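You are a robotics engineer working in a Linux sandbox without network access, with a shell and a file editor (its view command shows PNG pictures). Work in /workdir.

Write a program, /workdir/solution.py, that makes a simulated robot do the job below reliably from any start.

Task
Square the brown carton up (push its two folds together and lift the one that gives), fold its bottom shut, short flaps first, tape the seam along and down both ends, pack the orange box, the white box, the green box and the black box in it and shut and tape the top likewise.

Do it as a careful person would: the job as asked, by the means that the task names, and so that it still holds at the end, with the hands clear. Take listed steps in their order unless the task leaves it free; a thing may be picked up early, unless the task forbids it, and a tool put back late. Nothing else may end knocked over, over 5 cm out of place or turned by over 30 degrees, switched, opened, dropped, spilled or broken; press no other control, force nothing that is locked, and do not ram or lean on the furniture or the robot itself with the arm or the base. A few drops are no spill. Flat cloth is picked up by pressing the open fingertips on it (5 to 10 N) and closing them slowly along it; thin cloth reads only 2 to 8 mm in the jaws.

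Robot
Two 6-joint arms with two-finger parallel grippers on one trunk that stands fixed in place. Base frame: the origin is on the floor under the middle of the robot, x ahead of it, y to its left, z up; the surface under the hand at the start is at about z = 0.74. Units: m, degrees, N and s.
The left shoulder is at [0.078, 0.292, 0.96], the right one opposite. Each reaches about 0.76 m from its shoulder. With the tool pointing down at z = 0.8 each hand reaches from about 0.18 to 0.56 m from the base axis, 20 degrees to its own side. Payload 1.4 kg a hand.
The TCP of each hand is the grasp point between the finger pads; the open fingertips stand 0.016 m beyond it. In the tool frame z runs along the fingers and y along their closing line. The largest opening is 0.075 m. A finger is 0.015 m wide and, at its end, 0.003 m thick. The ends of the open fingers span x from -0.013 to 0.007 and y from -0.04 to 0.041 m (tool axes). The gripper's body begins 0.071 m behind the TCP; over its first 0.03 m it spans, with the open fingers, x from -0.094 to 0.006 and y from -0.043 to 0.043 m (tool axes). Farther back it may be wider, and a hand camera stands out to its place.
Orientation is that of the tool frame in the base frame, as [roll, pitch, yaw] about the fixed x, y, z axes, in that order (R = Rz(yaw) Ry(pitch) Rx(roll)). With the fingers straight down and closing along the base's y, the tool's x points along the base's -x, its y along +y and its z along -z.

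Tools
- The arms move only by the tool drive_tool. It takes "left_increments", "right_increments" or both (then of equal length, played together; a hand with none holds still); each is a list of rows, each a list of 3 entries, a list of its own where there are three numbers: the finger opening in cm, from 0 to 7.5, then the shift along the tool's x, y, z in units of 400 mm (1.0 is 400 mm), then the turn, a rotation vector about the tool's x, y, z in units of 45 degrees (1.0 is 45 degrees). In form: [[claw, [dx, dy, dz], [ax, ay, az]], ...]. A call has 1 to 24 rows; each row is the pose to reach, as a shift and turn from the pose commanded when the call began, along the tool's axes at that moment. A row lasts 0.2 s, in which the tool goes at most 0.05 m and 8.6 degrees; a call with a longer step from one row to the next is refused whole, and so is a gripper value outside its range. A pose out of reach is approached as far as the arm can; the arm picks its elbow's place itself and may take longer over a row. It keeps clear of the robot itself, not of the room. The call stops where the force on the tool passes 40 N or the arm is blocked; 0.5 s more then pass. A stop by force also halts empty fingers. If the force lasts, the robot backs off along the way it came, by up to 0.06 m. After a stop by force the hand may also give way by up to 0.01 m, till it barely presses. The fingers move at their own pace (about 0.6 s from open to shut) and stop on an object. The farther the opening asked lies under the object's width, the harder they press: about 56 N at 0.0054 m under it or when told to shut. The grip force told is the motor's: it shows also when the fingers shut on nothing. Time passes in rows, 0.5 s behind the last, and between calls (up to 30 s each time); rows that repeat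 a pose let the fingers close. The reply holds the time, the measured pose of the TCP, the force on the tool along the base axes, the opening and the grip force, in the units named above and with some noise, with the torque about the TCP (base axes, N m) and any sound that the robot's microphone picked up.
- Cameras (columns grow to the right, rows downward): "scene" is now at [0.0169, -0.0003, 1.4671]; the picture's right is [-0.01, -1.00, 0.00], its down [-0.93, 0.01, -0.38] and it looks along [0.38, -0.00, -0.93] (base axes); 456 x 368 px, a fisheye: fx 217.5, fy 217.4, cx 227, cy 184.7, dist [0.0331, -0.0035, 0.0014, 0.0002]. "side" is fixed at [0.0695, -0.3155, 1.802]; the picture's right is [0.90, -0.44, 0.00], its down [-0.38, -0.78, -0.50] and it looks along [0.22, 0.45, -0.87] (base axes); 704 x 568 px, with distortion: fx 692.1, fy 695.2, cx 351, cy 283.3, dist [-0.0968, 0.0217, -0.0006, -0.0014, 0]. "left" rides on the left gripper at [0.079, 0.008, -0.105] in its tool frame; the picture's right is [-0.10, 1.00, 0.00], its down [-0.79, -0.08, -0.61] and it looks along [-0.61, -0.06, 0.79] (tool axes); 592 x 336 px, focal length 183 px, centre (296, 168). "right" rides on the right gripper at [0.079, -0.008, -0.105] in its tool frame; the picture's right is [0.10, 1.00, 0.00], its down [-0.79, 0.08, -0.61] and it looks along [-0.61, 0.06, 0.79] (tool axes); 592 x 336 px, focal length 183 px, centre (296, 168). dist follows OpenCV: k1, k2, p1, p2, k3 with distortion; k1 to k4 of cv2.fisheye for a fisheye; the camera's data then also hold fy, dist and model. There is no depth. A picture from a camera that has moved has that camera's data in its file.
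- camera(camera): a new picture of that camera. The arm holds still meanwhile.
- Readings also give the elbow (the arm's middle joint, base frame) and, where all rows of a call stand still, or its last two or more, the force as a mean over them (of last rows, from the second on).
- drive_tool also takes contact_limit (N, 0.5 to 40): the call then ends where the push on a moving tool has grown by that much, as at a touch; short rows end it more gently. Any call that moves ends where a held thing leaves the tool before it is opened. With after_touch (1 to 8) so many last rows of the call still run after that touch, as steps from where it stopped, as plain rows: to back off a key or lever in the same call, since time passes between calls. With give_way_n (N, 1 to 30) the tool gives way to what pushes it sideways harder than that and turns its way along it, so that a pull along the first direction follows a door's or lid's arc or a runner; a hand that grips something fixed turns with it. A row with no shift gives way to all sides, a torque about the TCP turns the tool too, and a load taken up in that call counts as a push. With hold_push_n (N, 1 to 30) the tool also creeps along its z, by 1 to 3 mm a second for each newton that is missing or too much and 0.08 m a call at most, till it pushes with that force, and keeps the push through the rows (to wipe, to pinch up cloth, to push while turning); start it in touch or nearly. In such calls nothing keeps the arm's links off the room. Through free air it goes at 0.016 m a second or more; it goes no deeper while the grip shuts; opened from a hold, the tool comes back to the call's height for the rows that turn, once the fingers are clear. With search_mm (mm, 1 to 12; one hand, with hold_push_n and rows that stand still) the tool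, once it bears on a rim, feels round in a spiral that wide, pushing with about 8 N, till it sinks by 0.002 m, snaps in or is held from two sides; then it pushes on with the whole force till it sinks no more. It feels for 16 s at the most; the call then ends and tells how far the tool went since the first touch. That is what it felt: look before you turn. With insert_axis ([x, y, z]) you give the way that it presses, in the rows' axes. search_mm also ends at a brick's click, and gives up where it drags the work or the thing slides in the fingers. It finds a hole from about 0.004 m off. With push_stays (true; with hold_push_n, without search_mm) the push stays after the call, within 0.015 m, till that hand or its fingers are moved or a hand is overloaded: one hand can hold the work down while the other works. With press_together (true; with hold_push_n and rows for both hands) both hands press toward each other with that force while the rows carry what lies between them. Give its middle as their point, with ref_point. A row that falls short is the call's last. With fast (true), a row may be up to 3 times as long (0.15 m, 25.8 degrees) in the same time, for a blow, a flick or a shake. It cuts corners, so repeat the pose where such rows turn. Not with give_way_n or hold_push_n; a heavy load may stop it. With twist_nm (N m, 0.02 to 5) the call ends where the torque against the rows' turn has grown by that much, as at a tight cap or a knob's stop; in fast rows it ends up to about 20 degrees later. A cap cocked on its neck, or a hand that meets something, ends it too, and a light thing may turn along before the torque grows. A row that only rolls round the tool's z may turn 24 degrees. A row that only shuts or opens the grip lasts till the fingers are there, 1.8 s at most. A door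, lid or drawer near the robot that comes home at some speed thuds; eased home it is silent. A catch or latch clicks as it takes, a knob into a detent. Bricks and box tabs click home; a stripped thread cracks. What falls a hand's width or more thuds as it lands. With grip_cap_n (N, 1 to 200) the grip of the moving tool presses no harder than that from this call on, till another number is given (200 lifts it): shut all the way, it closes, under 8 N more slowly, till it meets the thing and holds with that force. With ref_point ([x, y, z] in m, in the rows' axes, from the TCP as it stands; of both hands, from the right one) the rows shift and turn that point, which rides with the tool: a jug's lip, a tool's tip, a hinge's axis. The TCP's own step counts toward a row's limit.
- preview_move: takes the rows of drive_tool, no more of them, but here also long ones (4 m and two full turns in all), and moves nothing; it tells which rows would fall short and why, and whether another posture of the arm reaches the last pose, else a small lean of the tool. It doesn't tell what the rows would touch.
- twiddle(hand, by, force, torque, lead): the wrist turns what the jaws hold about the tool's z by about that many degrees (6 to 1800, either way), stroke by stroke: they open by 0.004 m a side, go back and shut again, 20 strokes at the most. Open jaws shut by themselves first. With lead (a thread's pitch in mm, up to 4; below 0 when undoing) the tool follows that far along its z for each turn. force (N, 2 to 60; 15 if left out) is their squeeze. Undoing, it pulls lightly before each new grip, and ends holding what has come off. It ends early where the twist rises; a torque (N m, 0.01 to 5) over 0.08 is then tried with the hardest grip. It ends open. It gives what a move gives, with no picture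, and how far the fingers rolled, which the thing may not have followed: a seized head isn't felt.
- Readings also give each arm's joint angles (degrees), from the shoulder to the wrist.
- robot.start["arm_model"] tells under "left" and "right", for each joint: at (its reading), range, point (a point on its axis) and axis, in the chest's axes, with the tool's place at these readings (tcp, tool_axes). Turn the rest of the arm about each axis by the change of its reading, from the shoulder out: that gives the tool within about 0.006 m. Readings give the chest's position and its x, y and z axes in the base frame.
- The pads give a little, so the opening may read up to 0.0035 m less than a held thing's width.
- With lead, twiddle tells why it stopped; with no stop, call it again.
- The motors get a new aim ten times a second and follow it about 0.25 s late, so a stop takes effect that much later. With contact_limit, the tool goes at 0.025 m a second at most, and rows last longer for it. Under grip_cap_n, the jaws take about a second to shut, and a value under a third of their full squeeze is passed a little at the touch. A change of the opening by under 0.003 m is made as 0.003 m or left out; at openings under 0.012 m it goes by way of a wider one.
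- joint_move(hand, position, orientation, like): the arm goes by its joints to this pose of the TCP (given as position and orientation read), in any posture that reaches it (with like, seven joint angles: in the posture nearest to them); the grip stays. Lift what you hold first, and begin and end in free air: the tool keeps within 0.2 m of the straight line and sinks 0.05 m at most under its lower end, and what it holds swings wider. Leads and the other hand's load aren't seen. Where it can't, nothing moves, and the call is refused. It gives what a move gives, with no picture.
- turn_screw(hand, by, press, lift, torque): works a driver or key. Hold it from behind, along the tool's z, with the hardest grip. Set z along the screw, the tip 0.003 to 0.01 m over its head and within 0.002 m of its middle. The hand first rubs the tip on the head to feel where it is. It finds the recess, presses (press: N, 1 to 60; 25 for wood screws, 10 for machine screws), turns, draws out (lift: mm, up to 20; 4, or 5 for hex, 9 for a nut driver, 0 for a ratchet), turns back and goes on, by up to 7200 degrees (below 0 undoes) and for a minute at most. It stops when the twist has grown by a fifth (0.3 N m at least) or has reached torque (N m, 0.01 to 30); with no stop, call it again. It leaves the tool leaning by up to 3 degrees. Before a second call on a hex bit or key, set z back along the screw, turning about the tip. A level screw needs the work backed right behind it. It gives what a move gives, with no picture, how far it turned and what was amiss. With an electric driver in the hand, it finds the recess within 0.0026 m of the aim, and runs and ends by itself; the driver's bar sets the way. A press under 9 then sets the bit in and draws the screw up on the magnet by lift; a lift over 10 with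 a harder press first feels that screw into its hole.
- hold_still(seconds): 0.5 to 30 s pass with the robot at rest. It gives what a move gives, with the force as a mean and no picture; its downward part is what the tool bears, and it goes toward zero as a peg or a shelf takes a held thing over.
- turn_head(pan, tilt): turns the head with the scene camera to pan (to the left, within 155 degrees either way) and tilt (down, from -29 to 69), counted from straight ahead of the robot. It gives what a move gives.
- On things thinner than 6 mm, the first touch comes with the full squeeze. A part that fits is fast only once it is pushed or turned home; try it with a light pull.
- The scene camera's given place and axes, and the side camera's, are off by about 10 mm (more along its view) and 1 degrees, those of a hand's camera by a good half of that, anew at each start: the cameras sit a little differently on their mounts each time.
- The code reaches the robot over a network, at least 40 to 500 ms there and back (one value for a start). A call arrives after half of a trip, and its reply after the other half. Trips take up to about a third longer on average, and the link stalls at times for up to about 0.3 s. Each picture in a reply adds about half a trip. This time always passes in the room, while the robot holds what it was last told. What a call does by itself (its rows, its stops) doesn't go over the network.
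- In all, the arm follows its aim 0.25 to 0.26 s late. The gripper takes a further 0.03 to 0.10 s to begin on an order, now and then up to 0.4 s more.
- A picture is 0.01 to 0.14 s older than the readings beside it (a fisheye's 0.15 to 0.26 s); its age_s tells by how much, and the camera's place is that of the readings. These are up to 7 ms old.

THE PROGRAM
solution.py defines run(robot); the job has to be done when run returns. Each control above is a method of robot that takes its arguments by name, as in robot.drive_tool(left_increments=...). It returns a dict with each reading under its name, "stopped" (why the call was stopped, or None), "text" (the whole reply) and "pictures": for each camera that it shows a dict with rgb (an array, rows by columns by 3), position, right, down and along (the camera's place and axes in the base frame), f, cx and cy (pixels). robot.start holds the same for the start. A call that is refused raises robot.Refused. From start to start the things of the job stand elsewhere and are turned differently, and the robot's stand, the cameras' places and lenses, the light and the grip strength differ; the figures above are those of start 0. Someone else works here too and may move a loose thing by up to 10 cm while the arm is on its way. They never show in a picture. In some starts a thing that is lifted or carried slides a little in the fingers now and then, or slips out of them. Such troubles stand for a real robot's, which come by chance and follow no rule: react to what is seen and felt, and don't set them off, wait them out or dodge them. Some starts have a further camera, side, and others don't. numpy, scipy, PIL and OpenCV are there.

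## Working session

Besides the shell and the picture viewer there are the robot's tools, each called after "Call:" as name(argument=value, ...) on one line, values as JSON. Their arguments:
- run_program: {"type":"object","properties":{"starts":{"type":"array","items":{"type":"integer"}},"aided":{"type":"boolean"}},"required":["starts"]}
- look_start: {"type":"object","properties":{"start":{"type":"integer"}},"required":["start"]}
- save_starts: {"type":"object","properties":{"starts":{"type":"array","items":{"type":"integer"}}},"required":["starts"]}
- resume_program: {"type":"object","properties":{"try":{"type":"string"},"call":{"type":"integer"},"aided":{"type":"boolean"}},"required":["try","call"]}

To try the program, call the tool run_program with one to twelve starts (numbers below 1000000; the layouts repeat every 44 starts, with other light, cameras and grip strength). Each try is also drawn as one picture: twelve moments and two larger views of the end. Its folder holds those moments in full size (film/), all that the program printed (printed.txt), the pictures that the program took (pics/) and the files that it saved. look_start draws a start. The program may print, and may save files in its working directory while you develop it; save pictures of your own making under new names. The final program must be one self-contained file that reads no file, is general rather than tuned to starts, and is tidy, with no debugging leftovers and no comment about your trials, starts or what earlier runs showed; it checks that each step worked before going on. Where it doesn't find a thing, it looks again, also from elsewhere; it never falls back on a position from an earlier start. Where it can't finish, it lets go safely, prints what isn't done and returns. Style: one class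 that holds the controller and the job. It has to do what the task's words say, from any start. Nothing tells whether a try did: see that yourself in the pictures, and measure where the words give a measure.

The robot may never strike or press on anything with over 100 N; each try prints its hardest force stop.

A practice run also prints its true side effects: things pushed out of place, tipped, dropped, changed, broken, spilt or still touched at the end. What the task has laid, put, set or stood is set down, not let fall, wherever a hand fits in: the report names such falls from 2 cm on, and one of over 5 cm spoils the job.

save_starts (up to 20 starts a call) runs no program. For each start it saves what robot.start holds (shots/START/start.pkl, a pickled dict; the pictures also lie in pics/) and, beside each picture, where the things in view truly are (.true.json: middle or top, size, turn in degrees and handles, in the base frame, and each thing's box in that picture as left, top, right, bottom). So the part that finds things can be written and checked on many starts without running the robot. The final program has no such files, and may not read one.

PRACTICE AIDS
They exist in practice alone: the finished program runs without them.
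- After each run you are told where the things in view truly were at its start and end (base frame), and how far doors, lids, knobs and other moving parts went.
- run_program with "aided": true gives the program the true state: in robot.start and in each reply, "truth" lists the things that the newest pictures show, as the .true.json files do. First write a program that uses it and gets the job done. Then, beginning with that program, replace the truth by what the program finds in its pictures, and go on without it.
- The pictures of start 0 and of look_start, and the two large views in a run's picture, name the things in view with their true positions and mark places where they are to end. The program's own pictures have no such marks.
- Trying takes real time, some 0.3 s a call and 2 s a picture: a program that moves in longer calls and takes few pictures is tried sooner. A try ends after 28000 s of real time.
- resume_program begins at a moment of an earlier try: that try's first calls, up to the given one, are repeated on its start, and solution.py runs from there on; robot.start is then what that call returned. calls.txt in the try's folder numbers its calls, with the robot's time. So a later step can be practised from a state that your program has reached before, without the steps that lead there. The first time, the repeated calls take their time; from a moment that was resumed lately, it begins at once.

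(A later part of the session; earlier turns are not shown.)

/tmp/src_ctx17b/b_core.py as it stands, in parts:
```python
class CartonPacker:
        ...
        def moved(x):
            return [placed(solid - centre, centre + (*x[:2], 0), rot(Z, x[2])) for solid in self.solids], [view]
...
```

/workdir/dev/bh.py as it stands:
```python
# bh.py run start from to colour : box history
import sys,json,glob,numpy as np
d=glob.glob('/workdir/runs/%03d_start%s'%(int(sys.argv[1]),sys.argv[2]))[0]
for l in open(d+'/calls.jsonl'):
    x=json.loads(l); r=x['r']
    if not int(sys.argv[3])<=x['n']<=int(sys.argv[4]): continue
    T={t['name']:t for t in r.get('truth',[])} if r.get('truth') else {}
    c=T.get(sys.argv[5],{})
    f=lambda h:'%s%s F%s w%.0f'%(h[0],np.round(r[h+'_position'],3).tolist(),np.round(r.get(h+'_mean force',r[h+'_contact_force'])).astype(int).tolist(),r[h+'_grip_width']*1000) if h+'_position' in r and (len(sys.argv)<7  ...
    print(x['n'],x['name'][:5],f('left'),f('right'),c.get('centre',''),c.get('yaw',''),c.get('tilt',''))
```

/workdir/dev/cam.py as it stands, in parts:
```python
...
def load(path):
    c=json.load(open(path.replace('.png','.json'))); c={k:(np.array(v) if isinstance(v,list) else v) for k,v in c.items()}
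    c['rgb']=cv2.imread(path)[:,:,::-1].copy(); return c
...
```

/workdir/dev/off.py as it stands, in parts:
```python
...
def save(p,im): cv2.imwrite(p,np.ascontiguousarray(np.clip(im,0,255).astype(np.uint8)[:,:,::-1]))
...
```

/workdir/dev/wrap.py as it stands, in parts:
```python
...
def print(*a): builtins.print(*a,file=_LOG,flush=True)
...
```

```bash
cd /workdir; python3 - <<'E'
from PIL import Image
ims=[Image.open(f'/workdir/runs/093_start321/pics/{n}_scene.png').resize((912,736)) for n in ('133','151')]
W=Image.new('RGB',(1824,736))
for i,m in enumerate(ims): W.paste(m,(912*i,0))
W.save('/tmp/t.png')
E
python3 - <<'E'
import json,pickle,glob
# tote and gun place in each layout
import numpy as np
out={}
for f in glob.glob('/workdir/shots/*/pics/*scene*.true.json')+glob.glob('/workdir/shots/*/*scene*.true.json'):
    s=int(f.split('/')[3]); 
    if s%44 in out: continue
    d=json.load(open(f)); d=d if isinstance(d,list) else d.get('things',d)
    T={t['name']:t for t in d}
    if 'blue case' in T and 'red tape gun' in T: out[s%44]=(T['blue case']['centre'][:2],T['red tape gun']['centre'][:2],T['red tape gun']['yaw'])
for k in sorted(out): 
    t,g,y=out[k]; print(k,t,g,y,'gap', round(g[1]-0.375-0.164-(t[1]+0.095),3), 'near', round(t[0]-0.095,3))
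E
```

```text
0 [0.5, -0.272] [0.367, 0.376] 1.0 gap 0.014 near 0.405
1 [0.55, -0.322] [0.411, 0.339] 12.0 gap 0.027 near 0.455
3 [0.65, -0.272] [0.544, 0.373] 7.0 gap 0.011 near 0.555
7 [0.5, -0.322] [0.428, 0.339] 6.0 gap 0.027 near 0.405
8 [0.65, -0.322] [0.482, 0.339] 12.0 gap 0.027 near 0.555
10 [0.55, -0.272] [0.458, 0.383] 7.0 gap 0.021 near 0.455
11 [0.55, -0.372] [0.493, 0.282] 6.0 gap 0.02 near 0.455
12 [0.55, -0.272] [0.449, 0.365] 3.0 gap 0.003 near 0.455
13 [0.5, -0.272] [0.434, 0.371] -1.0 gap 0.009 near 0.405
16 [0.55, -0.322] [0.458, 0.316] 3.0 gap 0.004 near 0.455
18 [0.6, -0.272] [0.453, 0.385] 3.0 gap 0.023 near 0.505
22 [0.65, -0.372] [0.521, 0.285] 11.0 gap 0.023 near 0.555
23 [0.55, -0.372] [0.419, 0.287] 9.0 gap 0.025 near 0.455
25 [0.55, -0.372] [0.39, 0.29] 7.0 gap 0.028 near 0.455
28 [0.65, -0.372] [0.492, 0.292] 13.0 gap 0.03 near 0.555
30 [0.6, -0.322] [0.434, 0.343] 5.0 gap 0.031 near 0.505
31 [0.6, -0.272] [0.515, 0.376] 7.0 gap 0.014 near 0.505
32 [0.5, -0.272] [0.372, 0.375] 5.0 gap 0.013 near 0.405
34 [0.65, -0.222] [0.508, 0.435] 3.0 gap 0.023 near 0.555
36 [0.55, -0.222] [0.497, 0.44] 0.0 gap 0.028 near 0.455
38 [0.6, -0.272] [0.459, 0.379] 10.0 gap 0.017 near 0.505
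40 [0.55, -0.272] [0.423, 0.397] 9.0 gap 0.035 near 0.455
41 [0.6, -0.272] [0.459, 0.379] 10.0 gap 0.017 near 0.505
43 [0.55, -0.272] [0.409, 0.379] 10.0 gap 0.017 near 0.455
```

View /tmp/t.png

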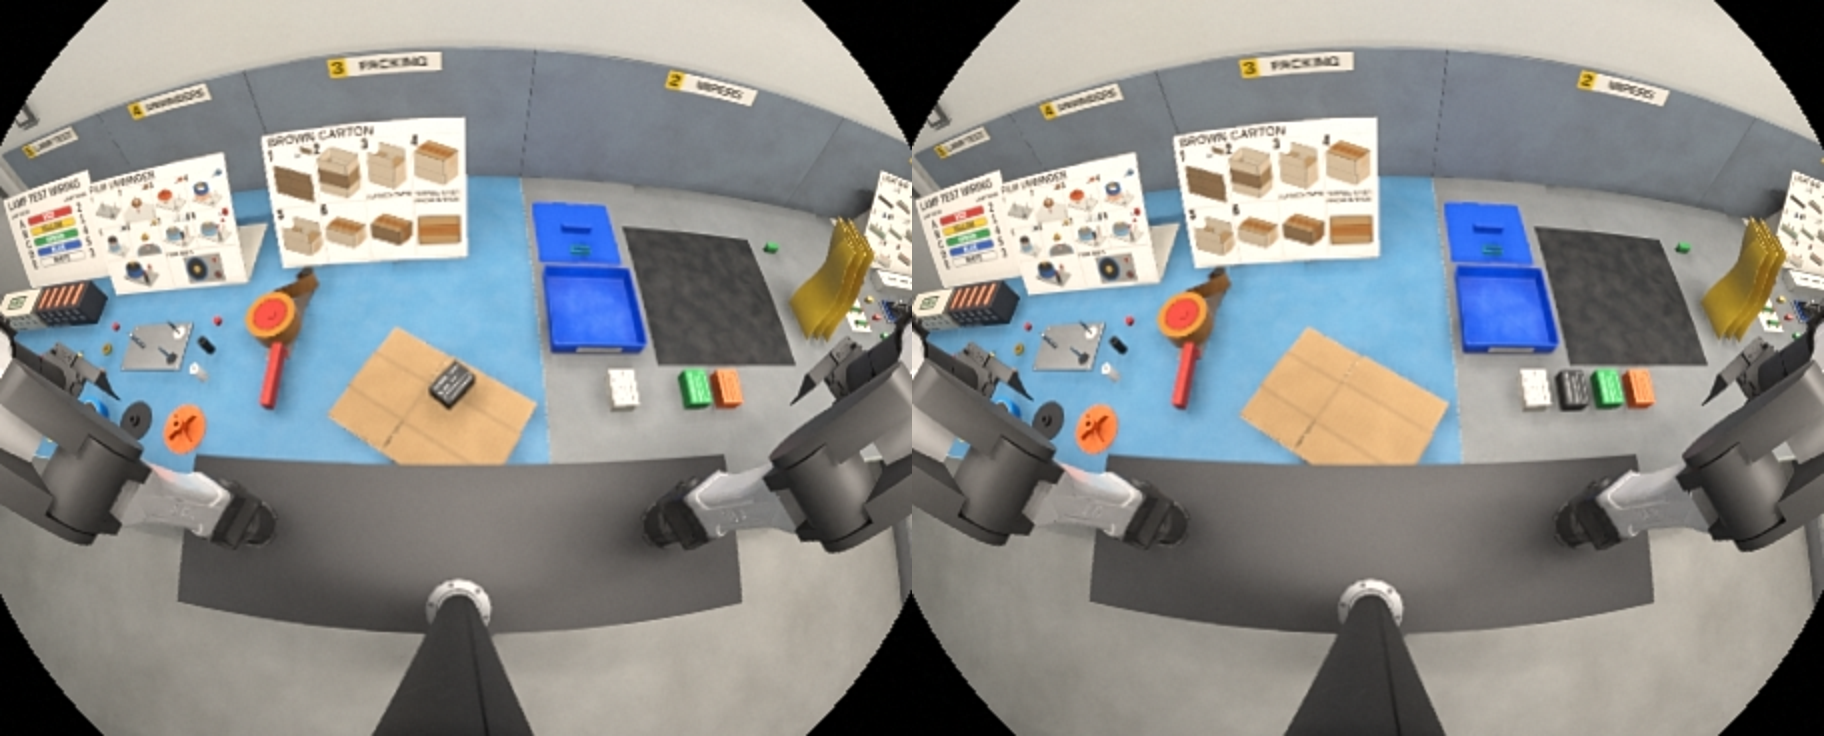

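```bash
cd /workdir; cat > dev/moved.py <<'E'
# moved.py runs... : other things that moved, and when
import sys,json,glob,numpy as np
for run in sys.argv[1:]:
  for d in sorted(glob.glob('/workdir/runs/%03d_start*'%int(run))):
    last={}; out=[]
    try: f=open(d+'/calls.jsonl')
    except: continue
    for l in f:
        x=json.loads(l); r=x['r']
        for t in r.get('truth') or []:
            n=t['name']
            if 'carton' in n or n.endswith(' box') or 'tape' in n or not t.get('centre'): continue
            c=np.array(t['centre'])
            if n in last and np.linalg.norm(c-last[n])>0.003 and np.linalg.norm(c-last[n])<0.2:
                out.append((x['n'],n,np.round(c-last[n],3).tolist(),np.round(r.get('right_position',[0]),3).tolist()))
            if n not in last or np.linalg.norm(c-last[n])>0.003: last[n]=c
    names={}
    for o in out: names.setdefault(o[1],[]).append(o)
    for n,v in names.items():
        if len(v)<8: print(d.split('/')[-1],v)
E
python3 dev/moved.py 81 86 90 91 93 | cut -c1-330 | head -40
```

```text
081_start44 [(154, 'blue case', [0.0, -0.003, 0.0], [0.436, -0.173, 0.853])]
081_start48 [(172, 'blue case', [0.0, -0.004, 0.0], [0.433, -0.109, 0.758])]
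086_start92 [(176, 'blue case', [0.0, -0.003, 0.0], [0.434, -0.108, 0.757])]
090_start1044 [(178, 'blue case', [0.0, -0.004, 0.0], [0.44, -0.161, 0.759])]
093_start308 [(148, 'blue case', [0.0, -0.004, 0.0], [0.436, -0.163, 0.762])]
093_start312 [(183, 'blue case', [0.001, -0.003, 0.0], [0.435, -0.107, 0.756])]
093_start321 [(138, 'blue case', [0.052, -0.013, 0.0], [0.427, -0.153, 0.763])]
```

```bash
cd /workdir; cat dev/tapes.py; python3 dev/tapes.py 93 341 342 321 330 312 308 309 310 313 317 325 307 2>&1 | tail -30
```

```text
exec(open('/workdir/dev/off.py').read())
run=int(sys.argv[1]); rows=[]
for s in sys.argv[2:]:
    r=(run,int(s)); vs=[v for v in views(r) if 'inspect_tape' in v['why']]
    ims=[]
    for i,v in enumerate(vs):
        if v['camera']=='left' and i+1<len(vs) and vs[i+1]['camera']=='right':
            b=state(r,vs[i+1]['n']); carton=frame_of(b.solids,bounds(b.solids)[0][2])
            im=unfold(carton,vs[i+1],vs[i-1],v)[35:115]; im=np.ascontiguousarray(im)
            for x in (99-20,99-40,99+2+198+2+20,99+2+198+2+40): im[:6,x]=255
            cv2.putText(im,s,(2,76),0,0.4,(255,255,0),1); ims.append(im)
    rows.append(np.hstack(ims[:3]))
save('/tmp/t.png',tile(rows,1))
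```

```bash
cd /workdir; cat src/e_tape.py src/g_job.py src/z_end.py
```

```text
    # ---- The tape gun. A hold is the pose of the left hand in the gun's frame. ----

    TAPING_HOLD = (vec(-0.062, -0.017, 0), rot(X, 180))
    SHIFTING_HOLDS = [(vec(-0.085, -0.017, 0.002), rot(Z, turn) @ rot(Y, -tilt) @ DOWN)
                      for turn, tilt in ((0, 0), (180, 0), (0, 15), (180, 15), (0, 30), (0, 42))]
    LID_PUSH = 7

    def find_gun(self):
        def find(view):
            for guess, reach, turn in ((self.gun_place, 0.14, 30), ((0.44, 0.2, 0), 0.36, 180)):
                for shape in (gun_lying, gun_overturned):
                    if guess is not None and (found := locate(view, shape, 'red', guess, reach, turn))[1] > 0.55:
                        return found[0], shape
            return None
        self.gun_place, self.gun_shape = self.seek('tape gun', find)

    def at_lying_gun(self, place, hold, rise=0):
        frame = rot(Z, place[2])
        return vec(*place[:2], TABLE + GUN[2] / 2 + rise) + frame @ hold[0], frame @ hold[1]

    def holds_gun(self):
        return self.claw[LEFT] == 0 and abs(self.opening(LEFT) - 0.022) < 0.005

    def grasp_gun(self, hold):
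        """Grips the lying gun, after a last look at it from close by."""
        middle, axes = self.at_lying_gun(self.gun_place, (vec(-0.04, -0.01, 0), hold[1]))
        self.swing((*self.reaching(LEFT, lambda axes: (middle - 0.16 * axes[:, 2], axes), axes, 2), 6), hold=2)
        view = self.look(LEFT)
        self.gun_place, [(points, matched)] = fit_outline(lambda x: (self.gun_shape(*x), [view]), self.gun_place,
                                                          (0.01, 0.01, 4), 'red', (14, 6, 3))
        if matched < 0.5 * max(points, 30):
            raise Failure('the tape gun is not where it was')
        position, axes = self.at_lying_gun(self.gun_place, hold)
        self.move((position - 0.05 * axes[:, 2], axes))
        self.settle((position, axes))
        self.grip(LEFT, 0, grip_cap_n=200)
        if not self.holds_gun():
            raise Failure('the tape gun was missed')
        self.gun_hold, self.burden[LEFT] = hold, (GUN_WEIGHT * Z, (GUN_MIDDLE - hold[0]) @ hold[1])

    def slipped(self, slip):
        """The taping hold after the gun has slid along and across the fingers and turned between them."""
        grasp, axes = self.TAPING_HOLD
        return grasp + (slip[0], 0, slip[1]), rot(Y, slip[2]) @ axes

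    def held_gun(self, view, slip):
        """The gun's solids, in the frame of a picture from the hand that holds it."""
        (position, axes), (grasp, grasp_axes) = view['hand'], self.slipped(slip)
        return gun_solids(position - axes @ grasp_axes.T @ grasp, axes @ grasp_axes.T)

    def see_slip(self, earlier):
        """The gun's slip since an earlier picture of the hand's camera, told by how far its edges have moved."""
        spread, solids = vec(0.005, 0.004, 3), self.held_gun(earlier, np.zeros(3))
        earlier['clear'] = unhidden(earlier, [placed(solid, *earlier['hand']) for solid in hand_solids(0.022)[:3]])
        weights, normals = outline(earlier, solids)
        pixels, *moved = (project(earlier, weights @ np.concatenate(self.held_gun(earlier, slip)))
                          for slip in (np.zeros(3), *np.diag(spread)))
        before, after = (find_edges(dict(earlier, rgb=view['rgb']), pixels, normals, 'red', 40)
                         for view in (earlier, self.look(LEFT)))
        found = ~np.isnan(after - before)
        slopes, shifts = np.sum((moved - pixels) * normals, axis=2).T[found], (after - before)[found]
        slip = np.zeros(3)
        for tolerance in (20, 10, 5, 2, 1):
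            trust = 0.05 / (1 + ((slopes @ slip - shifts) / tolerance) ** 2)
            slip = np.linalg.solve(slopes.T * trust @ slopes + np.eye(3), slopes.T * trust @ shifts)
        return slip * spread

    def release_gun(self, position, axes):
        """Sets the gun down from just over the mat and takes the hand away."""
        self.settle((position + 0.015 * Z, axes), tolerance=0.002, tries=2)
        self.move((position - 0.003 * Z, axes), step=0.004, hold=1)
        self.burden[LEFT] = None
        self.move((position, axes), hold=2)
        self.grip(LEFT, 6, grip_cap_n=200)
        self.move([(position - 0.05 * axes[:, 2], axes), (position - 0.05 * axes[:, 2] + 0.06 * Z, axes)])
        self.park(LEFT)

    def plan_shift(self, goal):
        """The best (cost, hold, poses) for taking the lying gun to a goal, or as far toward it as the arm can."""
        plans = []
        for (rank, hold), laps in itertools.product(enumerate(self.SHIFTING_HOLDS), (0, -360, 360)):
            (start, axes), (end, _) = (self.at_lying_gun(place, hold) for place in (self.gun_place, goal))
            turn = wrap(goal[2] - self.gun_place[2], 360) + laps
            way = [(start + (end - start) * share, rot(Z, turn * share) @ axes) for share in np.linspace(0, 1, 13)]
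            poses = list(itertools.takewhile(lambda pose: self.margin(LEFT, pose) > 3, way))
            if len(poses) > 1 and abs(turn) < 270 and clearance(way[0], 0.06, [bounds(self.solids)]) > 0.003:
                plans.append((abs(turn) / 100 + rank / 10 + (len(way) - len(poses)) / 3, hold, poses))
        if not plans:
            raise Failure('the tape gun is out of reach')
        return cheapest(plans)

    def right_gun(self):
        """Lifts the overturned gun by its end in a loose grip till it hangs, and lays it down the other way round."""
        def at(x, z, tilt):
            return vec(x, y, TABLE + z), facing(LEFT, 0, tilt)
        self.grasp_gun((vec(-0.112, -0.017, -0.006), rot(Y, -36) @ DOWN))
        (x, y, _), length = self.aim[LEFT][0], 0.286
        self.burden[LEFT] = GUN_WEIGHT / 2 * Z, 0 * Z
        self.grip(LEFT, 0, grip_cap_n=10)
        self.move([at(0.44 + (x - 0.44) * np.cos(angle), 0.025 + length * np.sin(angle), 36 + 10 * angle)
                   for angle in np.radians(range(10, 91, 10))], step=0.015, hold=4)
        self.grip(LEFT, 0, grip_cap_n=200)
        way = [at(0.325 + length * np.sin(angle), 0.008 + 0.021 * np.sin(angle) + length * np.cos(angle), 32 - 4.5 * angle)
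               for angle in np.radians(range(20, 91, 10))]
        self.move([(way[0][0] + 0.025 * Z, way[0][1]), way[0]], step=0.01)
        self.grip(LEFT, 0, grip_cap_n=10)
        self.move(way[:-1], step=0.015)
        self.release_gun(*way[-1])
        self.gun_place = vec(0.48, y, 180)

    def shift_gun(self, goal):
        """Takes the gun, just clear of the mat, to some (x, y, yaw); if it lies by the carton, to the left first."""
        for _ in range(8):
            self.find_gun()
            x, y, yaw = self.gun_place
            aim = goal if self.gun_shape is gun_lying else vec(0.46, self.gun_home[1], 0)
            if np.hypot(x - aim[0], y - aim[1]) > 0.02 or abs(wrap(yaw - aim[2], 360)) > 8:
                _, hold, poses = self.plan_shift(vec(x, aim[1], yaw) if y < self.spot[1] + 0.17 else aim)
                self.grasp_gun(hold)
                self.move([(position + 0.015 * Z, axes) for position, axes in poses], step=0.012)
                self.release_gun(*poses[-1])
                self.gun_place = vec(*placed(-hold[0] @ hold[1], *poses[-1])[:2], bearing((poses[-1][1] @ hold[1].T)[:, 0]))
            elif self.gun_shape is gun_overturned:
                self.right_gun()
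            else:
                return
        raise Failure('the tape gun could not be brought to its place')

    def carry_gun(self, by_way_of, goal):
        """Turns the gun evenly to a pose of the hand, while its roller goes there by way of some point."""
        (start, axes), roller = self.aim[LEFT], self.roller_in_hand()
        points = np.array([placed(roller, start, axes), by_way_of, placed(roller, *goal)])
        poses = []
        for share in np.linspace(0, 1, 11)[1:]:
            turning = axes @ turned(turn_between(axes, goal[1]) * share)
            poses.append(([np.interp(share, (0, 0.6, 1), values) for values in points.T] - turning @ roller, turning))
        self.move(poses, step=0.03, hold=1)

    def put_gun_down(self):
        """Lays the gun back where it was taken from, passing to the left of the carton."""
        pose = self.at_lying_gun(self.gun_place, self.gun_hold)
        height = max(placed(self.roller_in_hand(), *self.aim[LEFT])[2] - 0.05, TABLE + 0.07)
        self.carry_gun(vec(0.38, self.spot[1] + 0.19, height), (pose[0] + 0.03 * Z, pose[1]))
        self.release_gun(*pose)

    # ---- Taping ----

    def roller_in_hand(self):
        return (ROLLER - self.gun_hold[0]) @ self.gun_hold[1]

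    def roller(self, carton):
        """Where the roller is in the carton's frame."""
        return (placed(self.roller_in_hand(), *self.pose(LEFT)) - carton[0]) @ carton[1]

    def at_seam(self, carton, point, lean, force=0 * Z):
        """The left hand's aim for the roller at a point of the carton's frame, with the gun leaning ahead."""
        (centre, frame), (grasp, axes) = carton, self.gun_hold
        gun = frame @ rot(Y, lean) @ np.c_[-Z, -X, Y]
        pose = centre + frame @ point + gun @ (grasp - ROLLER), gun @ axes
        return self.pushing(LEFT, pose, frame @ force, self.roller_in_hand())

    def on_lid(self, carton, x, y, height, force=0, lean=41):
        """The aim for the right hand's shut fingers, their sloping backs lying across the seam and pressing down."""
        centre, frame = carton
        point = centre + frame @ (x, y, HINGES[0] + CARD / 2 + height)
        return (*self.reaching(RIGHT, lambda axes: self.pushing(RIGHT, tip_on(point, axes), -force * Z),
                               facing(RIGHT, lean, 6, bearing(frame[:, 0]), 90), 3), 0)

    def hold_flaps(self, carton):
        """Presses both long flaps down on the far half of the seam."""
        lid = functools.partial(self.on_lid, carton, 0.062)
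        self.swing(right=lid(0.024, 0.085))
        self.settle(right=lid(0.024, 0.05), tries=2)
        self.confirm_carton()
        self.move(right=[lid(0.024, 0.036, 2), lid(0.022, 0.02, 7), lid(0.019, 0.008, 10)], step=0.008)
        self.bear_down(RIGHT, lambda rise: lid(0.018, rise, 12), 13)

    def brace(self, carton):
        """Takes the right hand off the seam and presses on the carton beside it."""
        lid = functools.partial(self.on_lid, carton, 0.01, -0.052, lean=38)
        self.move(right=[self.on_lid(carton, *place) for place in (
            (0.062, 0.018, 0), (0.066, 0.01, 0.025, 0, 46), (0.05, -0.052, 0.025, 0, 46))], step=0.015)
        self.settle(right=lid(0.012), tries=2)
        self.move(right=lid(0), step=0.006)
        self.bear_down(RIGHT, lambda rise: lid(rise, 12), 12)

    def draw(self, carton, x, z, ahead=0, down=0):
        """Aims the roller at a point of the seam's plane with some force; tells the (x, z) that it has got to."""
        self.steer -= 0.6 * self.roller(carton)[1]
        lean = np.interp(x, (-0.04, 0.08), (15, 42))
        self.move(self.at_seam(carton, vec(x, self.steer, z), lean, vec(ahead, 0, -down)), step=0.008, hold=1)
        x, y, z = self.roller(carton)
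        if abs(y) > 0.025:
            raise Failure('the roller left the seam')
        return x, z

    def draw_on_lid(self, carton, x):
        """Draws the roller to some x and adjusts its push on the lid; tells the height that it is at."""
        z = self.draw(carton, x, ROLLER_WAY[1], down=self.press)[1]
        self.press = np.clip(self.press + 0.35 * (self.LID_PUSH - GUN_WEIGHT - self.force(LEFT)[2]), 5, 12)
        return z

    def start_tape(self, carton):
        """Sticks the tape on the near end and draws it up, round the edge and a third of the way along."""
        end, top = ROLLER_WAY
        self.move([self.at_seam(carton, vec(-0.13, *place), 15) for place in ((0.025, 0.07), (0, -0.005))], step=0.025)
        self.settle(self.at_seam(carton, vec(-end - 0.012, 0, 0), 15))
        self.steer = 0
        self.draw(carton, -end, 0, 2)
        wall = np.median([self.draw(carton, -end, height, 5)[0] for height in np.arange(0, 0.04, 0.009)])
        for height in np.arange(0.04, top + 0.028, 0.004):
            if self.draw(carton, -end, height, 3.3 + 100 * max(height - top, 0))[0] > wall + 0.013:
                break
        else:
            raise Failure('the roller is caught at the near end')
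        self.steer, self.press = 0, self.LID_PUSH
        for x in np.linspace(wall + 0.018, -0.04, 5):
            if self.draw_on_lid(carton, x) < top - 0.022:
                raise Failure('the roller fell back off the lid')

    def finish_tape(self, carton):
        """Draws the tape on to the far edge and down that end."""
        end, top = ROLLER_WAY
        lid = np.median([self.draw_on_lid(carton, x) for x in np.linspace(self.roller(carton)[0], 0.08, 7)[1:]])
        for x in np.arange(0.085, end + 0.036, 0.005):
            x, z = self.draw(carton, x, top, down=self.press - 1)
            if x > end - 0.01 and (lid - z) / 0.005 - self.force(LEFT)[2] / 6 > 1.25:
                break
        else:
            raise Failure('the roller is caught at the far end')
        self.draw(carton, end + 0.002, lid - 0.022)
        self.draw(carton, end, lid - 0.022, -2.5, 0.5)
        for height in np.linspace(lid - 0.022, 0.008, 4):
            self.heard = ''
            self.draw(carton, end, height, -5, 0.5)

    def cut_tape(self, carton):
        """Rocks the gun back till its blade parts the tape, and takes both hands away."""
        lean = 42
        while 'snap' not in self.heard and lean > 26:
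            lean -= 4
            self.move(self.at_seam(carton, vec(ROLLER_WAY[0], self.steer, 0.008), lean, -4 * X), hold=1)
        self.move([self.at_seam(carton, vec(*point), lean) for *point, lean in (
            (0.135, 0, 0.008, lean), (0.15, 0, 0.03, 24), (0.16, 0, 0.06, 15), (0.15, 0.05, 0.075, 10),
            (0.11, 0.125, 0.06, 10))], step=0.015)
        self.move(right=self.on_lid(carton, 0.01, -0.07, 0.07))
        self.park(RIGHT)

    def inspect_tape(self, stance):
        """Looks at the lid and at both ends for the tape."""
        centre, frame = carton = self.find_carton(stance, SHUT)
        yaw, end = bearing(frame[:, 0]), LENGTH / 2 + CARD
        covers = [tape_cover(self.look('scene'), carton, SEAM)]
        poses = {LEFT: (centre + frame @ (0.18, 0.09, 0.062), facing(LEFT, 33, -10, yaw, -140), OPEN),
                 RIGHT: (centre + frame @ (-0.088, -0.086, 0.076), facing(RIGHT, 30, 33, yaw, 34), OPEN)}
        raised = {hand: (position + 0.05 * Z, *rest) for hand, (position, *rest) in poses.items()}
        self.swing(**raised)
        self.move(**poses, hold=2)
        for hand in HANDS:
            covers.append(tape_cover(self.look(hand), carton, [(SIDE[hand] * end, z) for z in np.linspace(0.036, 0.014, 8)]))
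        self.move(**raised)
        self.park(*HANDS)
        if min(covers) < 0.85:
            self.taped = None
            raise Failure('the tape does not cover the seam and both ends')

    def tape_seam(self, stance):
        """Tapes the seam on top of the carton, along and down both ends.

        The gun is first turned on the mat, since the far end needs a hold that its place of rest doesn't allow.
        """
        if self.taped is not stance:
            self.shift_gun(vec(0.41, max(self.gun_home[1] - 0.065, self.spot[1] + 0.29), -105))
            self.hold_flaps(self.place_carton(stance, CREASED, SHUT))
            carton = self.find_carton(stance, SHUT)
            self.grasp_gun(self.TAPING_HOLD)
            at_first = dict(self.look(LEFT), hand=self.pose(LEFT))
            self.move([self.shifted(LEFT, height * Z) for height in (0.01, 0.03)], step=0.02)
            self.carry_gun(placed(vec(-0.03, 0.135, 0.085), *carton), self.at_seam(carton, vec(-0.125, 0.03, 0.085), 15))
            self.gun_hold = self.slipped(self.see_slip(at_first))
            self.start_tape(carton)
            self.brace(carton)
            self.finish_tape(carton)
            self.taped = stance
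            self.cut_tape(carton)
            self.put_gun_down()
        self.inspect_tape(stance)

    # ---- The job ----

    def let_go(self):
        """Sets down what the hands hold and takes them clear."""
        gun_aloft = self.burden[LEFT] and self.holds_gun() and self.pose(LEFT)[0][2] > TABLE + 0.06
        if not gun_aloft:
            self.burden[LEFT] = None
            for hand in HANDS:
                if self.claw[hand] == 0 and self.opening(hand) > 0.002:
                    with contextlib.suppress(Stopped):
                        self.lower(hand, 0.25, 5, 0.005)
                    self.grip(hand, self.opening(hand) * 100 + 1.2)
        self.back_off(*HANDS)
        self.park(RIGHT)
        if gun_aloft:
            self.put_gun_down()
        self.park(LEFT)

    def attempt(self, step):
        """Carries out a step, again from its beginning if it fails; tells the last failure, or None."""
        mishaps = Failure, self.robot.Refused, ValueError, IndexError, cv2.error
        for _ in range(6):
            try:
                return step()
            except mishaps as error:
                failure = error
                with contextlib.suppress(*mishaps):
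                    self.let_go()
        return failure

    def steps(self):
        return [('calibrating the arms', self.calibrate),
                ('finding the things', self.take_stock),
                ('clearing the boxes off the mat', self.line_boxes_up),
                ('squaring the carton up', self.square_up),
                ('standing it on end', self.stand_up),
                ('folding the bottom shut', self.fold_bottom),
                ('taping the bottom', functools.partial(self.tape_seam, on_flaps)),
                ('turning the carton over', self.turn_over),
                *((f'packing the {colour} box', functools.partial(self.pack_box, colour, berth))
                  for colour, berth in zip(BOXES, self.BERTHS)),
                ('folding the top shut', self.fold_top),
                ('taping the top', functools.partial(self.tape_seam, upright)),
                ('putting the tape gun back', lambda: self.shift_gun(self.gun_home))]

    def run(self):
        steps = self.steps()
        for i, (_, step) in enumerate(steps):
            if failure := self.attempt(step):
                print(f'Stopped, as {failure}. Not done: ' + ', '.join(name for name, _ in steps[i:]) + '.')
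                return
        print('The carton is packed, and shut and taped at both ends.')


def run(robot):
    CartonPacker(robot).run()
```

View /tmp/t.png

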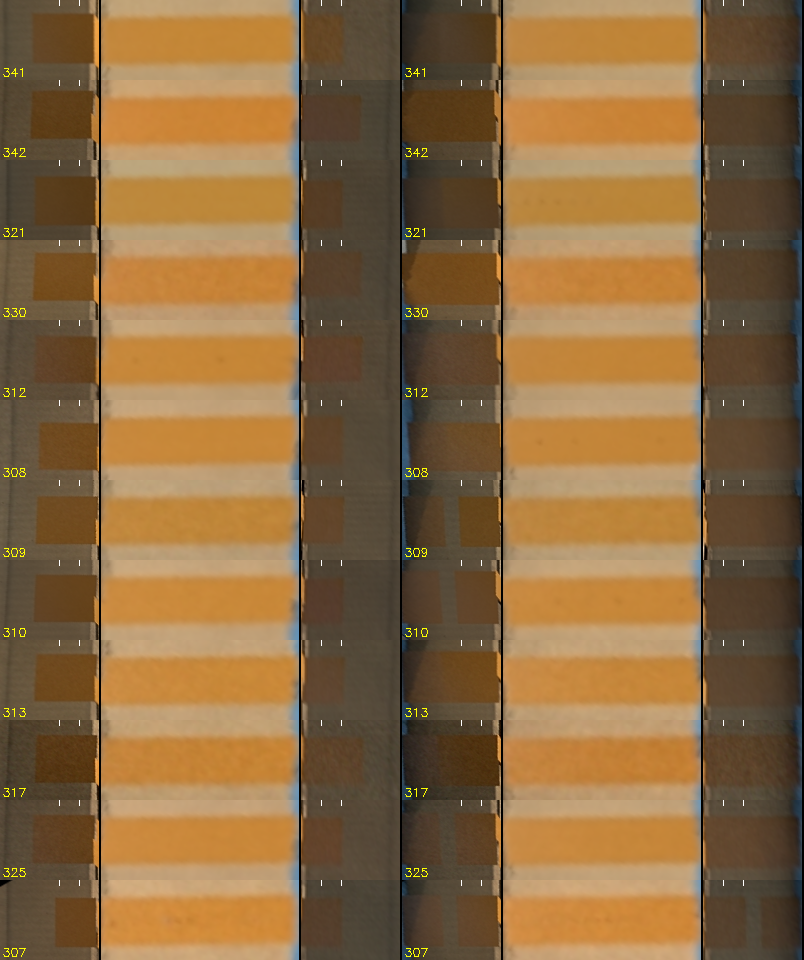

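```bash
cd /workdir; grep -a "^#6[0-9][0-9] " runs/093_start330/log.txt | cut -c1-230 | sed -n 1,60p | grep -a -n "FAILED\|mark\|heard\|tape_cover\|cover" ; python3 dev/bh.py 93 330 626 660 "brown carton inside" | cut -c1-150; ls runs/093_start330/film
```

```text
1:#640 FAILED tape2 | the roller left the seam | draw<draw<draw_on_lid<start_tape<start_tape<tape_seam
626 drive l[0.271, -0.118, 0.988] F[1, 0, -3] w22 r[0.428, -0.057, 0.854] F[-1, 0, 14] w0  17.0 
627 drive l[0.28, -0.118, 0.998] F[0, 0, -6] w22 r[0.428, -0.057, 0.854] F[-1, 0, 14] w0  17.0 
628 drive l[0.281, -0.116, 0.994] F[0, 0, -5] w22 r[0.428, -0.057, 0.854] F[-1, 0, 14] w0  17.0 
629 drive l[0.281, -0.116, 0.991] F[-2, 1, -5] w22 r[0.428, -0.057, 0.854] F[0, 0, 14] w0  17.0 
630 drive l[0.282, -0.115, 0.99] F[-1, 0, -2] w22 r[0.428, -0.057, 0.854] F[-1, 0, 14] w0  17.0 
631 drive l[0.294, -0.112, 0.998] F[-4, 1, -4] w22 r[0.428, -0.056, 0.854] F[-1, 0, 14] w0  17.0 
632 drive l[0.298, -0.11, 0.999] F[-5, -2, -3] w22 r[0.428, -0.056, 0.854] F[-1, 0, 14] w0  17.0 
633 drive l[0.296, -0.109, 1.013] F[-2, -4, -6] w22 r[0.428, -0.056, 0.854] F[-1, 0, 13] w0  17.0 
634 drive l[0.295, -0.103, 1.025] F[-3, -5, -5] w22 r[0.428, -0.056, 0.854] F[-2, 1, 13] w0  17.0 
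635 drive l[0.294, -0.098, 1.034] F[-5, -3, -5] w22 r[0.428, -0.056, 0.854] F[-2, 0, 15] w0  17.0 
636 drive l[0.294, -0.097, 1.046] F[-3, 0, -3] w22 r[0.428, -0.056, 0.854] F[-1, -1, 14] w0  17.0 
637 drive l[0.294, -0.095, 1.051] F[-1, 0, -3] w22 r[0.428, -0.056, 0.854] F[-2, 0, 13] w0  17.0 
638 drive l[0.296, -0.094, 1.054] F[-1, -1, -5] w22 r[0.428, -0.056, 0.854] F[-2, -1, 14] w0  17.0 
639 drive l[0.31, -0.102, 1.039] F[-2, 0, -2] w22 r[0.428, -0.056, 0.854] F[-1, 0, 14] w0  17.0 
640 drive l[0.315, -0.101, 1.015] F[-5, 0, -4] w22 r[0.428, -0.056, 0.854] F[-1, 0, 13] w0  17.0 
641 drive l[0.308, -0.085, 1.022] F[1, -2, -4] w22 r[0.428, -0.056, 0.854] F[-1, 0, 14] w0  17.0 
642 drive l[0.308, -0.084, 1.022] F[2, -1, -4] w22 r[0.433, -0.069, 0.864] F[1, 0, -1] w0  17.0 
643 drive l[0.308, -0.081, 1.024] F[3, -2, -4] w22 r[0.431, -0.07, 0.864] F[0, 1, -1] w0  17.0 
644 drive l[0.308, -0.081, 1.024] F[1, -2, -3] w22 r[0.435, -0.076, 0.892] F[1, -1, -2] w0  17.0 
645 drive l[0.307, -0.075, 1.026] F[2, -2, -4] w22 r[0.432, -0.076, 0.892] F[0, 0, -1] w0  17.0 
646 drive l[0.307, -0.075, 1.026] F[1, -2, -4] w22 r[0.434, -0.082, 0.93] F[0, 1, -2] w0  17.0 
647 drive l[0.306, -0.069, 1.031] F[1, -3, -4] w22 r[0.433, -0.083, 0.932] F[0, 1, -2] w0  17.0 
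648 drive l[0.306, -0.068, 1.031] F[2, -3, -4] w22 r[0.439, -0.09, 0.98] F[0, 0, -2] w0  17.0 
649 drive l[0.304, -0.052, 1.034] F[1, -3, -4] w22 r[0.435, -0.091, 0.981] F[2, 1, -1] w0  17.0 
650 drive l[0.304, -0.052, 1.034] F[2, -2, -3] w22 r[0.442, -0.108, 1.007] F[-2, 1, -1] w0  17.0 
651 joint l[0.305, -0.051, 1.034] F[0, -2, -4] w22 r[0.439, -0.11, 1.008] F[-1, 0, -1] w0  17.0 
652 joint l[0.305, -0.051, 1.034] F[0, -2, -3] w22 r[0.436, -0.11, 1.005] F[4, 0, 0] w0  17.0 
653 drive l[0.305, -0.051, 1.034] F[0, -1, -3] w22 r[0.166, -0.517, 1.016] F[0, -1, 1] w0  17.0 
654 drive l[0.46, 0.267, 0.814] F[2, 0, -5] w22 r[0.165, -0.519, 1.015] F[1, -2, 1] w0  -18.0 
655 drive l[0.412, 0.278, 0.797] F[3, 0, -6] w22 r[0.165, -0.519, 1.015] F[1, -1, 0] w0  -18.0 
656 drive l[0.411, 0.279, 0.785] F[0, -1, -4] w22 r[0.165, -0.519, 1.015] F[1, -1, 0] w0  -18.0 
657 drive l[0.412, 0.28, 0.781] F[-2, -1, -4] w22 r[0.165, -0.519, 1.015] F[1, -1, 2] w0  -18.0 
658 drive l[0.413, 0.28, 0.765] F[1, 0, -3] w22 r[0.165, -0.519, 1.015] F[1, -1, 0] w0  -18.0 
659 drive l[0.412, 0.281, 0.765] F[-2, -1, -1] w22 r[0.165, -0.519, 1.015] F[1, -1, 0] w0  -18.0 
660 drive l[0.412, 0.281, 0.765] F[0, 0, 0] w60 r[0.165, -0.519, 1.015] F[0, -1, 0] w0  -18.0 
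00_0s.png
01_177s.png
02_467s.png
03_687s.png
04_785s.png
05_901s.png
06_999s.png
07_1089s.png
08_1159s.png
09_1201s.png
10_1313s.png
11_1363s.png
```

View /workdir/runs/093_start330/film.png

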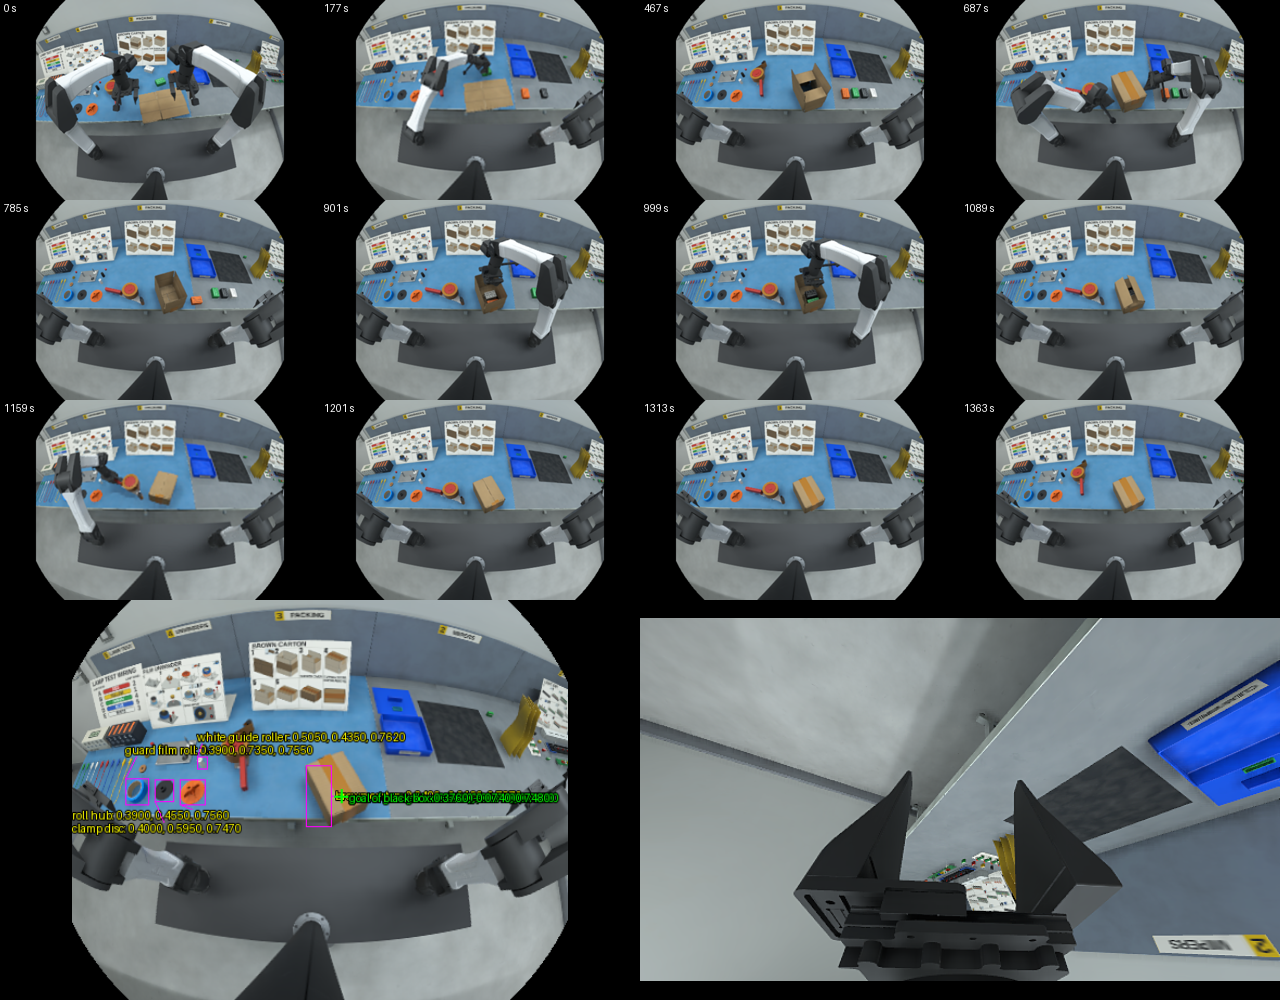

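```bash
cd /workdir; grep -a "^#6[1-5][0-9] " runs/093_start330/log.txt | cut -c1-230 | head -20;  python3 dev/bh.py 93 330 612 642 "red tape gun" l | cut -c1-150; python3 - <<'E'
import json
for l in open('/workdir/runs/093_start330/calls.jsonl'):
    x=json.loads(l); r=x['r']
    if x['n'] in (520,600,625,640,776) and r.get('truth'):
        print(x['n'],[(t['name'][-14:],t.get('centre'),t.get('yaw'),t.get('tilt')) for t in r['truth'] if 'box' in t['name'] or 'wall' in t['name']])
E
```

```text
#640 FAILED tape2 | the roller left the seam | draw<draw<draw_on_lid<start_tape<start_tape<tape_seam
#640  l[ 0.316 -0.113  1.017] F[-5.  0. -4.] r[ 0.426 -0.045  0.834] F[-1.  0. 13.] backB=90 backT=88 frontB=90 frontT=90 leftT=90 right wall=87 rightB=93 rightT=96 [0.35, -0.016, 0.787] 17.0 90
612 camer     
613 drive l[0.411, 0.257, 0.929] F[-2, 0, -1] w60    
614 camer     
615 drive l[0.402, 0.277, 0.821] F[-1, 0, 0] w60  [0.411, 0.219, 0.769] -103.0 0
616 drive l[0.409, 0.276, 0.77] F[0, 0, 2] w60  [0.411, 0.219, 0.769] -103.0 0
617 drive l[0.412, 0.28, 0.766] F[-1, 0, 1] w60  [0.411, 0.219, 0.769] -103.0 0
618 drive l[0.414, 0.281, 0.766] F[-3, -1, 1] w60  [0.411, 0.219, 0.769] -103.0 0
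619 drive l[0.414, 0.281, 0.766] F[-1, 0, 0] w60  [0.411, 0.219, 0.769] -103.0 0
620 drive l[0.411, 0.28, 0.766] F[2, 2, 2] w22  [0.413, 0.218, 0.769] -104.0 0
621 camer   [0.413, 0.218, 0.769] -104.0 0
622 drive l[0.412, 0.279, 0.794] F[-1, 0, -5] w22  [0.413, 0.215, 0.797] -104.0 1
623 drive l[0.269, -0.084, 1.082] F[0, 0, -4] w22  [0.23, -0.093, 1.026] -162.0 91
624 drive l[0.269, -0.084, 1.083] F[0, 0, -5] w22  [0.23, -0.093, 1.026] -162.0 91
625 camer   [0.23, -0.093, 1.026] -162.0 91
626 drive l[0.271, -0.118, 0.988] F[1, 0, -3] w22  [0.232, -0.123, 0.932] -168.0 89
627 drive l[0.28, -0.118, 0.998] F[0, 0, -6] w22  [0.24, -0.126, 0.94] -161.0 91
628 drive l[0.281, -0.116, 0.994] F[0, 0, -5] w22  [0.241, -0.123, 0.936] -165.0 90
629 drive l[0.281, -0.116, 0.991] F[-2, 1, -5] w22  [0.241, -0.123, 0.934] -167.0 89
630 drive l[0.282, -0.115, 0.99] F[-1, 0, -2] w22  [0.242, -0.121, 0.934] -167.0 89
631 drive l[0.294, -0.112, 0.998] F[-4, 1, -4] w22  [0.254, -0.12, 0.94] -163.0 90
632 drive l[0.298, -0.11, 0.999] F[-5, -2, -3] w22  [0.256, -0.119, 0.942] -161.0 90
633 drive l[0.296, -0.109, 1.013] F[-2, -4, -6] w22  [0.255, -0.119, 0.955] -155.0 92
634 drive l[0.295, -0.103, 1.025] F[-3, -5, -5] w22  [0.253, -0.115, 0.967] -153.0 93
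635 drive l[0.294, -0.098, 1.034] F[-5, -3, -5] w22  [0.252, -0.11, 0.976] -153.0 93
636 drive l[0.294, -0.097, 1.046] F[-3, 0, -3] w22  [0.254, -0.11, 0.989] -148.0 94
637 drive l[0.294, -0.095, 1.051] F[-1, 0, -3] w22  [0.256, -0.108, 0.994] -147.0 94
638 drive l[0.296, -0.094, 1.054] F[-1, -1, -5] w22  [0.259, -0.106, 0.996] -144.0 94
639 drive l[0.31, -0.102, 1.039] F[-2, 0, -2] w22  [0.265, -0.108, 0.986] -174.0 87
640 drive l[0.315, -0.101, 1.015] F[-5, 0, -4] w22  [0.266, -0.103, 0.964] 175.0 82
641 drive l[0.308, -0.085, 1.022] F[1, -2, -4] w22  [0.261, -0.087, 0.971] 176.0 83
642 drive l[0.308, -0.084, 1.022] F[2, -1, -4] w22  [0.261, -0.087, 0.97] 176.0 83
520 [('orange box', [0.316, -0.107, 0.764], 104.0, 0), ('white box', [0.381, -0.09, 0.761], -73.0, 0), ('green box', [0.324, -0.106, 0.819], 106.0, 18), ('black box', [0.409, -0.502, 0.757], 1.0, 0), ('rton left wall', [0.28, -0.108, 0.787], None, None), ('rton back wall', [0.395, -0.142, 0.787], None, None)]
600 [('orange box', [0.317, -0.107, 0.764], 109.0, 0), ('white box', [0.382, -0.09, 0.76], -73.0, 0), ('green box', [0.308, -0.108, 0.798], 110.0, 0), ('black box', [0.372, -0.092, 0.794], 107.0, 0), ('rton back wall', [0.395, -0.141, 0.787], None, None), ('rton left wall', [0.28, -0.108, 0.787], None, None), ('ton right wall', [0.465, -0.05, 0.787], None, None)]
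625 [('orange box', [0.318, -0.107, 0.764], 109.0, 0), ('white box', [0.382, -0.09, 0.76], -73.0, 0), ('green box', [0.308, -0.108, 0.798], 110.0, 0), ('black box', [0.372, -0.092, 0.794], 107.0, 0), ('ton right wall', [0.465, -0.05, 0.787], None, None), ('rton back wall', [0.395, -0.142, 0.787], None, None)]
640 [('orange box', [0.318, -0.107, 0.764], 109.0, 0), ('white box', [0.382, -0.09, 0.76], -73.0, 0), ('green box', [0.308, -0.108, 0.798], 110.0, 0), ('black box', [0.372, -0.092, 0.794], 107.0, 0), ('ton right wall', [0.465, -0.05, 0.787], None, None), ('rton back wall', [0.395, -0.141, 0.787], None, None)]
776 [('orange box', [0.321, -0.091, 0.764], 116.0, 0), ('white box', [0.382, -0.071, 0.76], -68.0, 0), ('green box', [0.315, -0.086, 0.798], 124.0, 0), ('black box', [0.369, -0.063, 0.794], 110.0, 0)]
```

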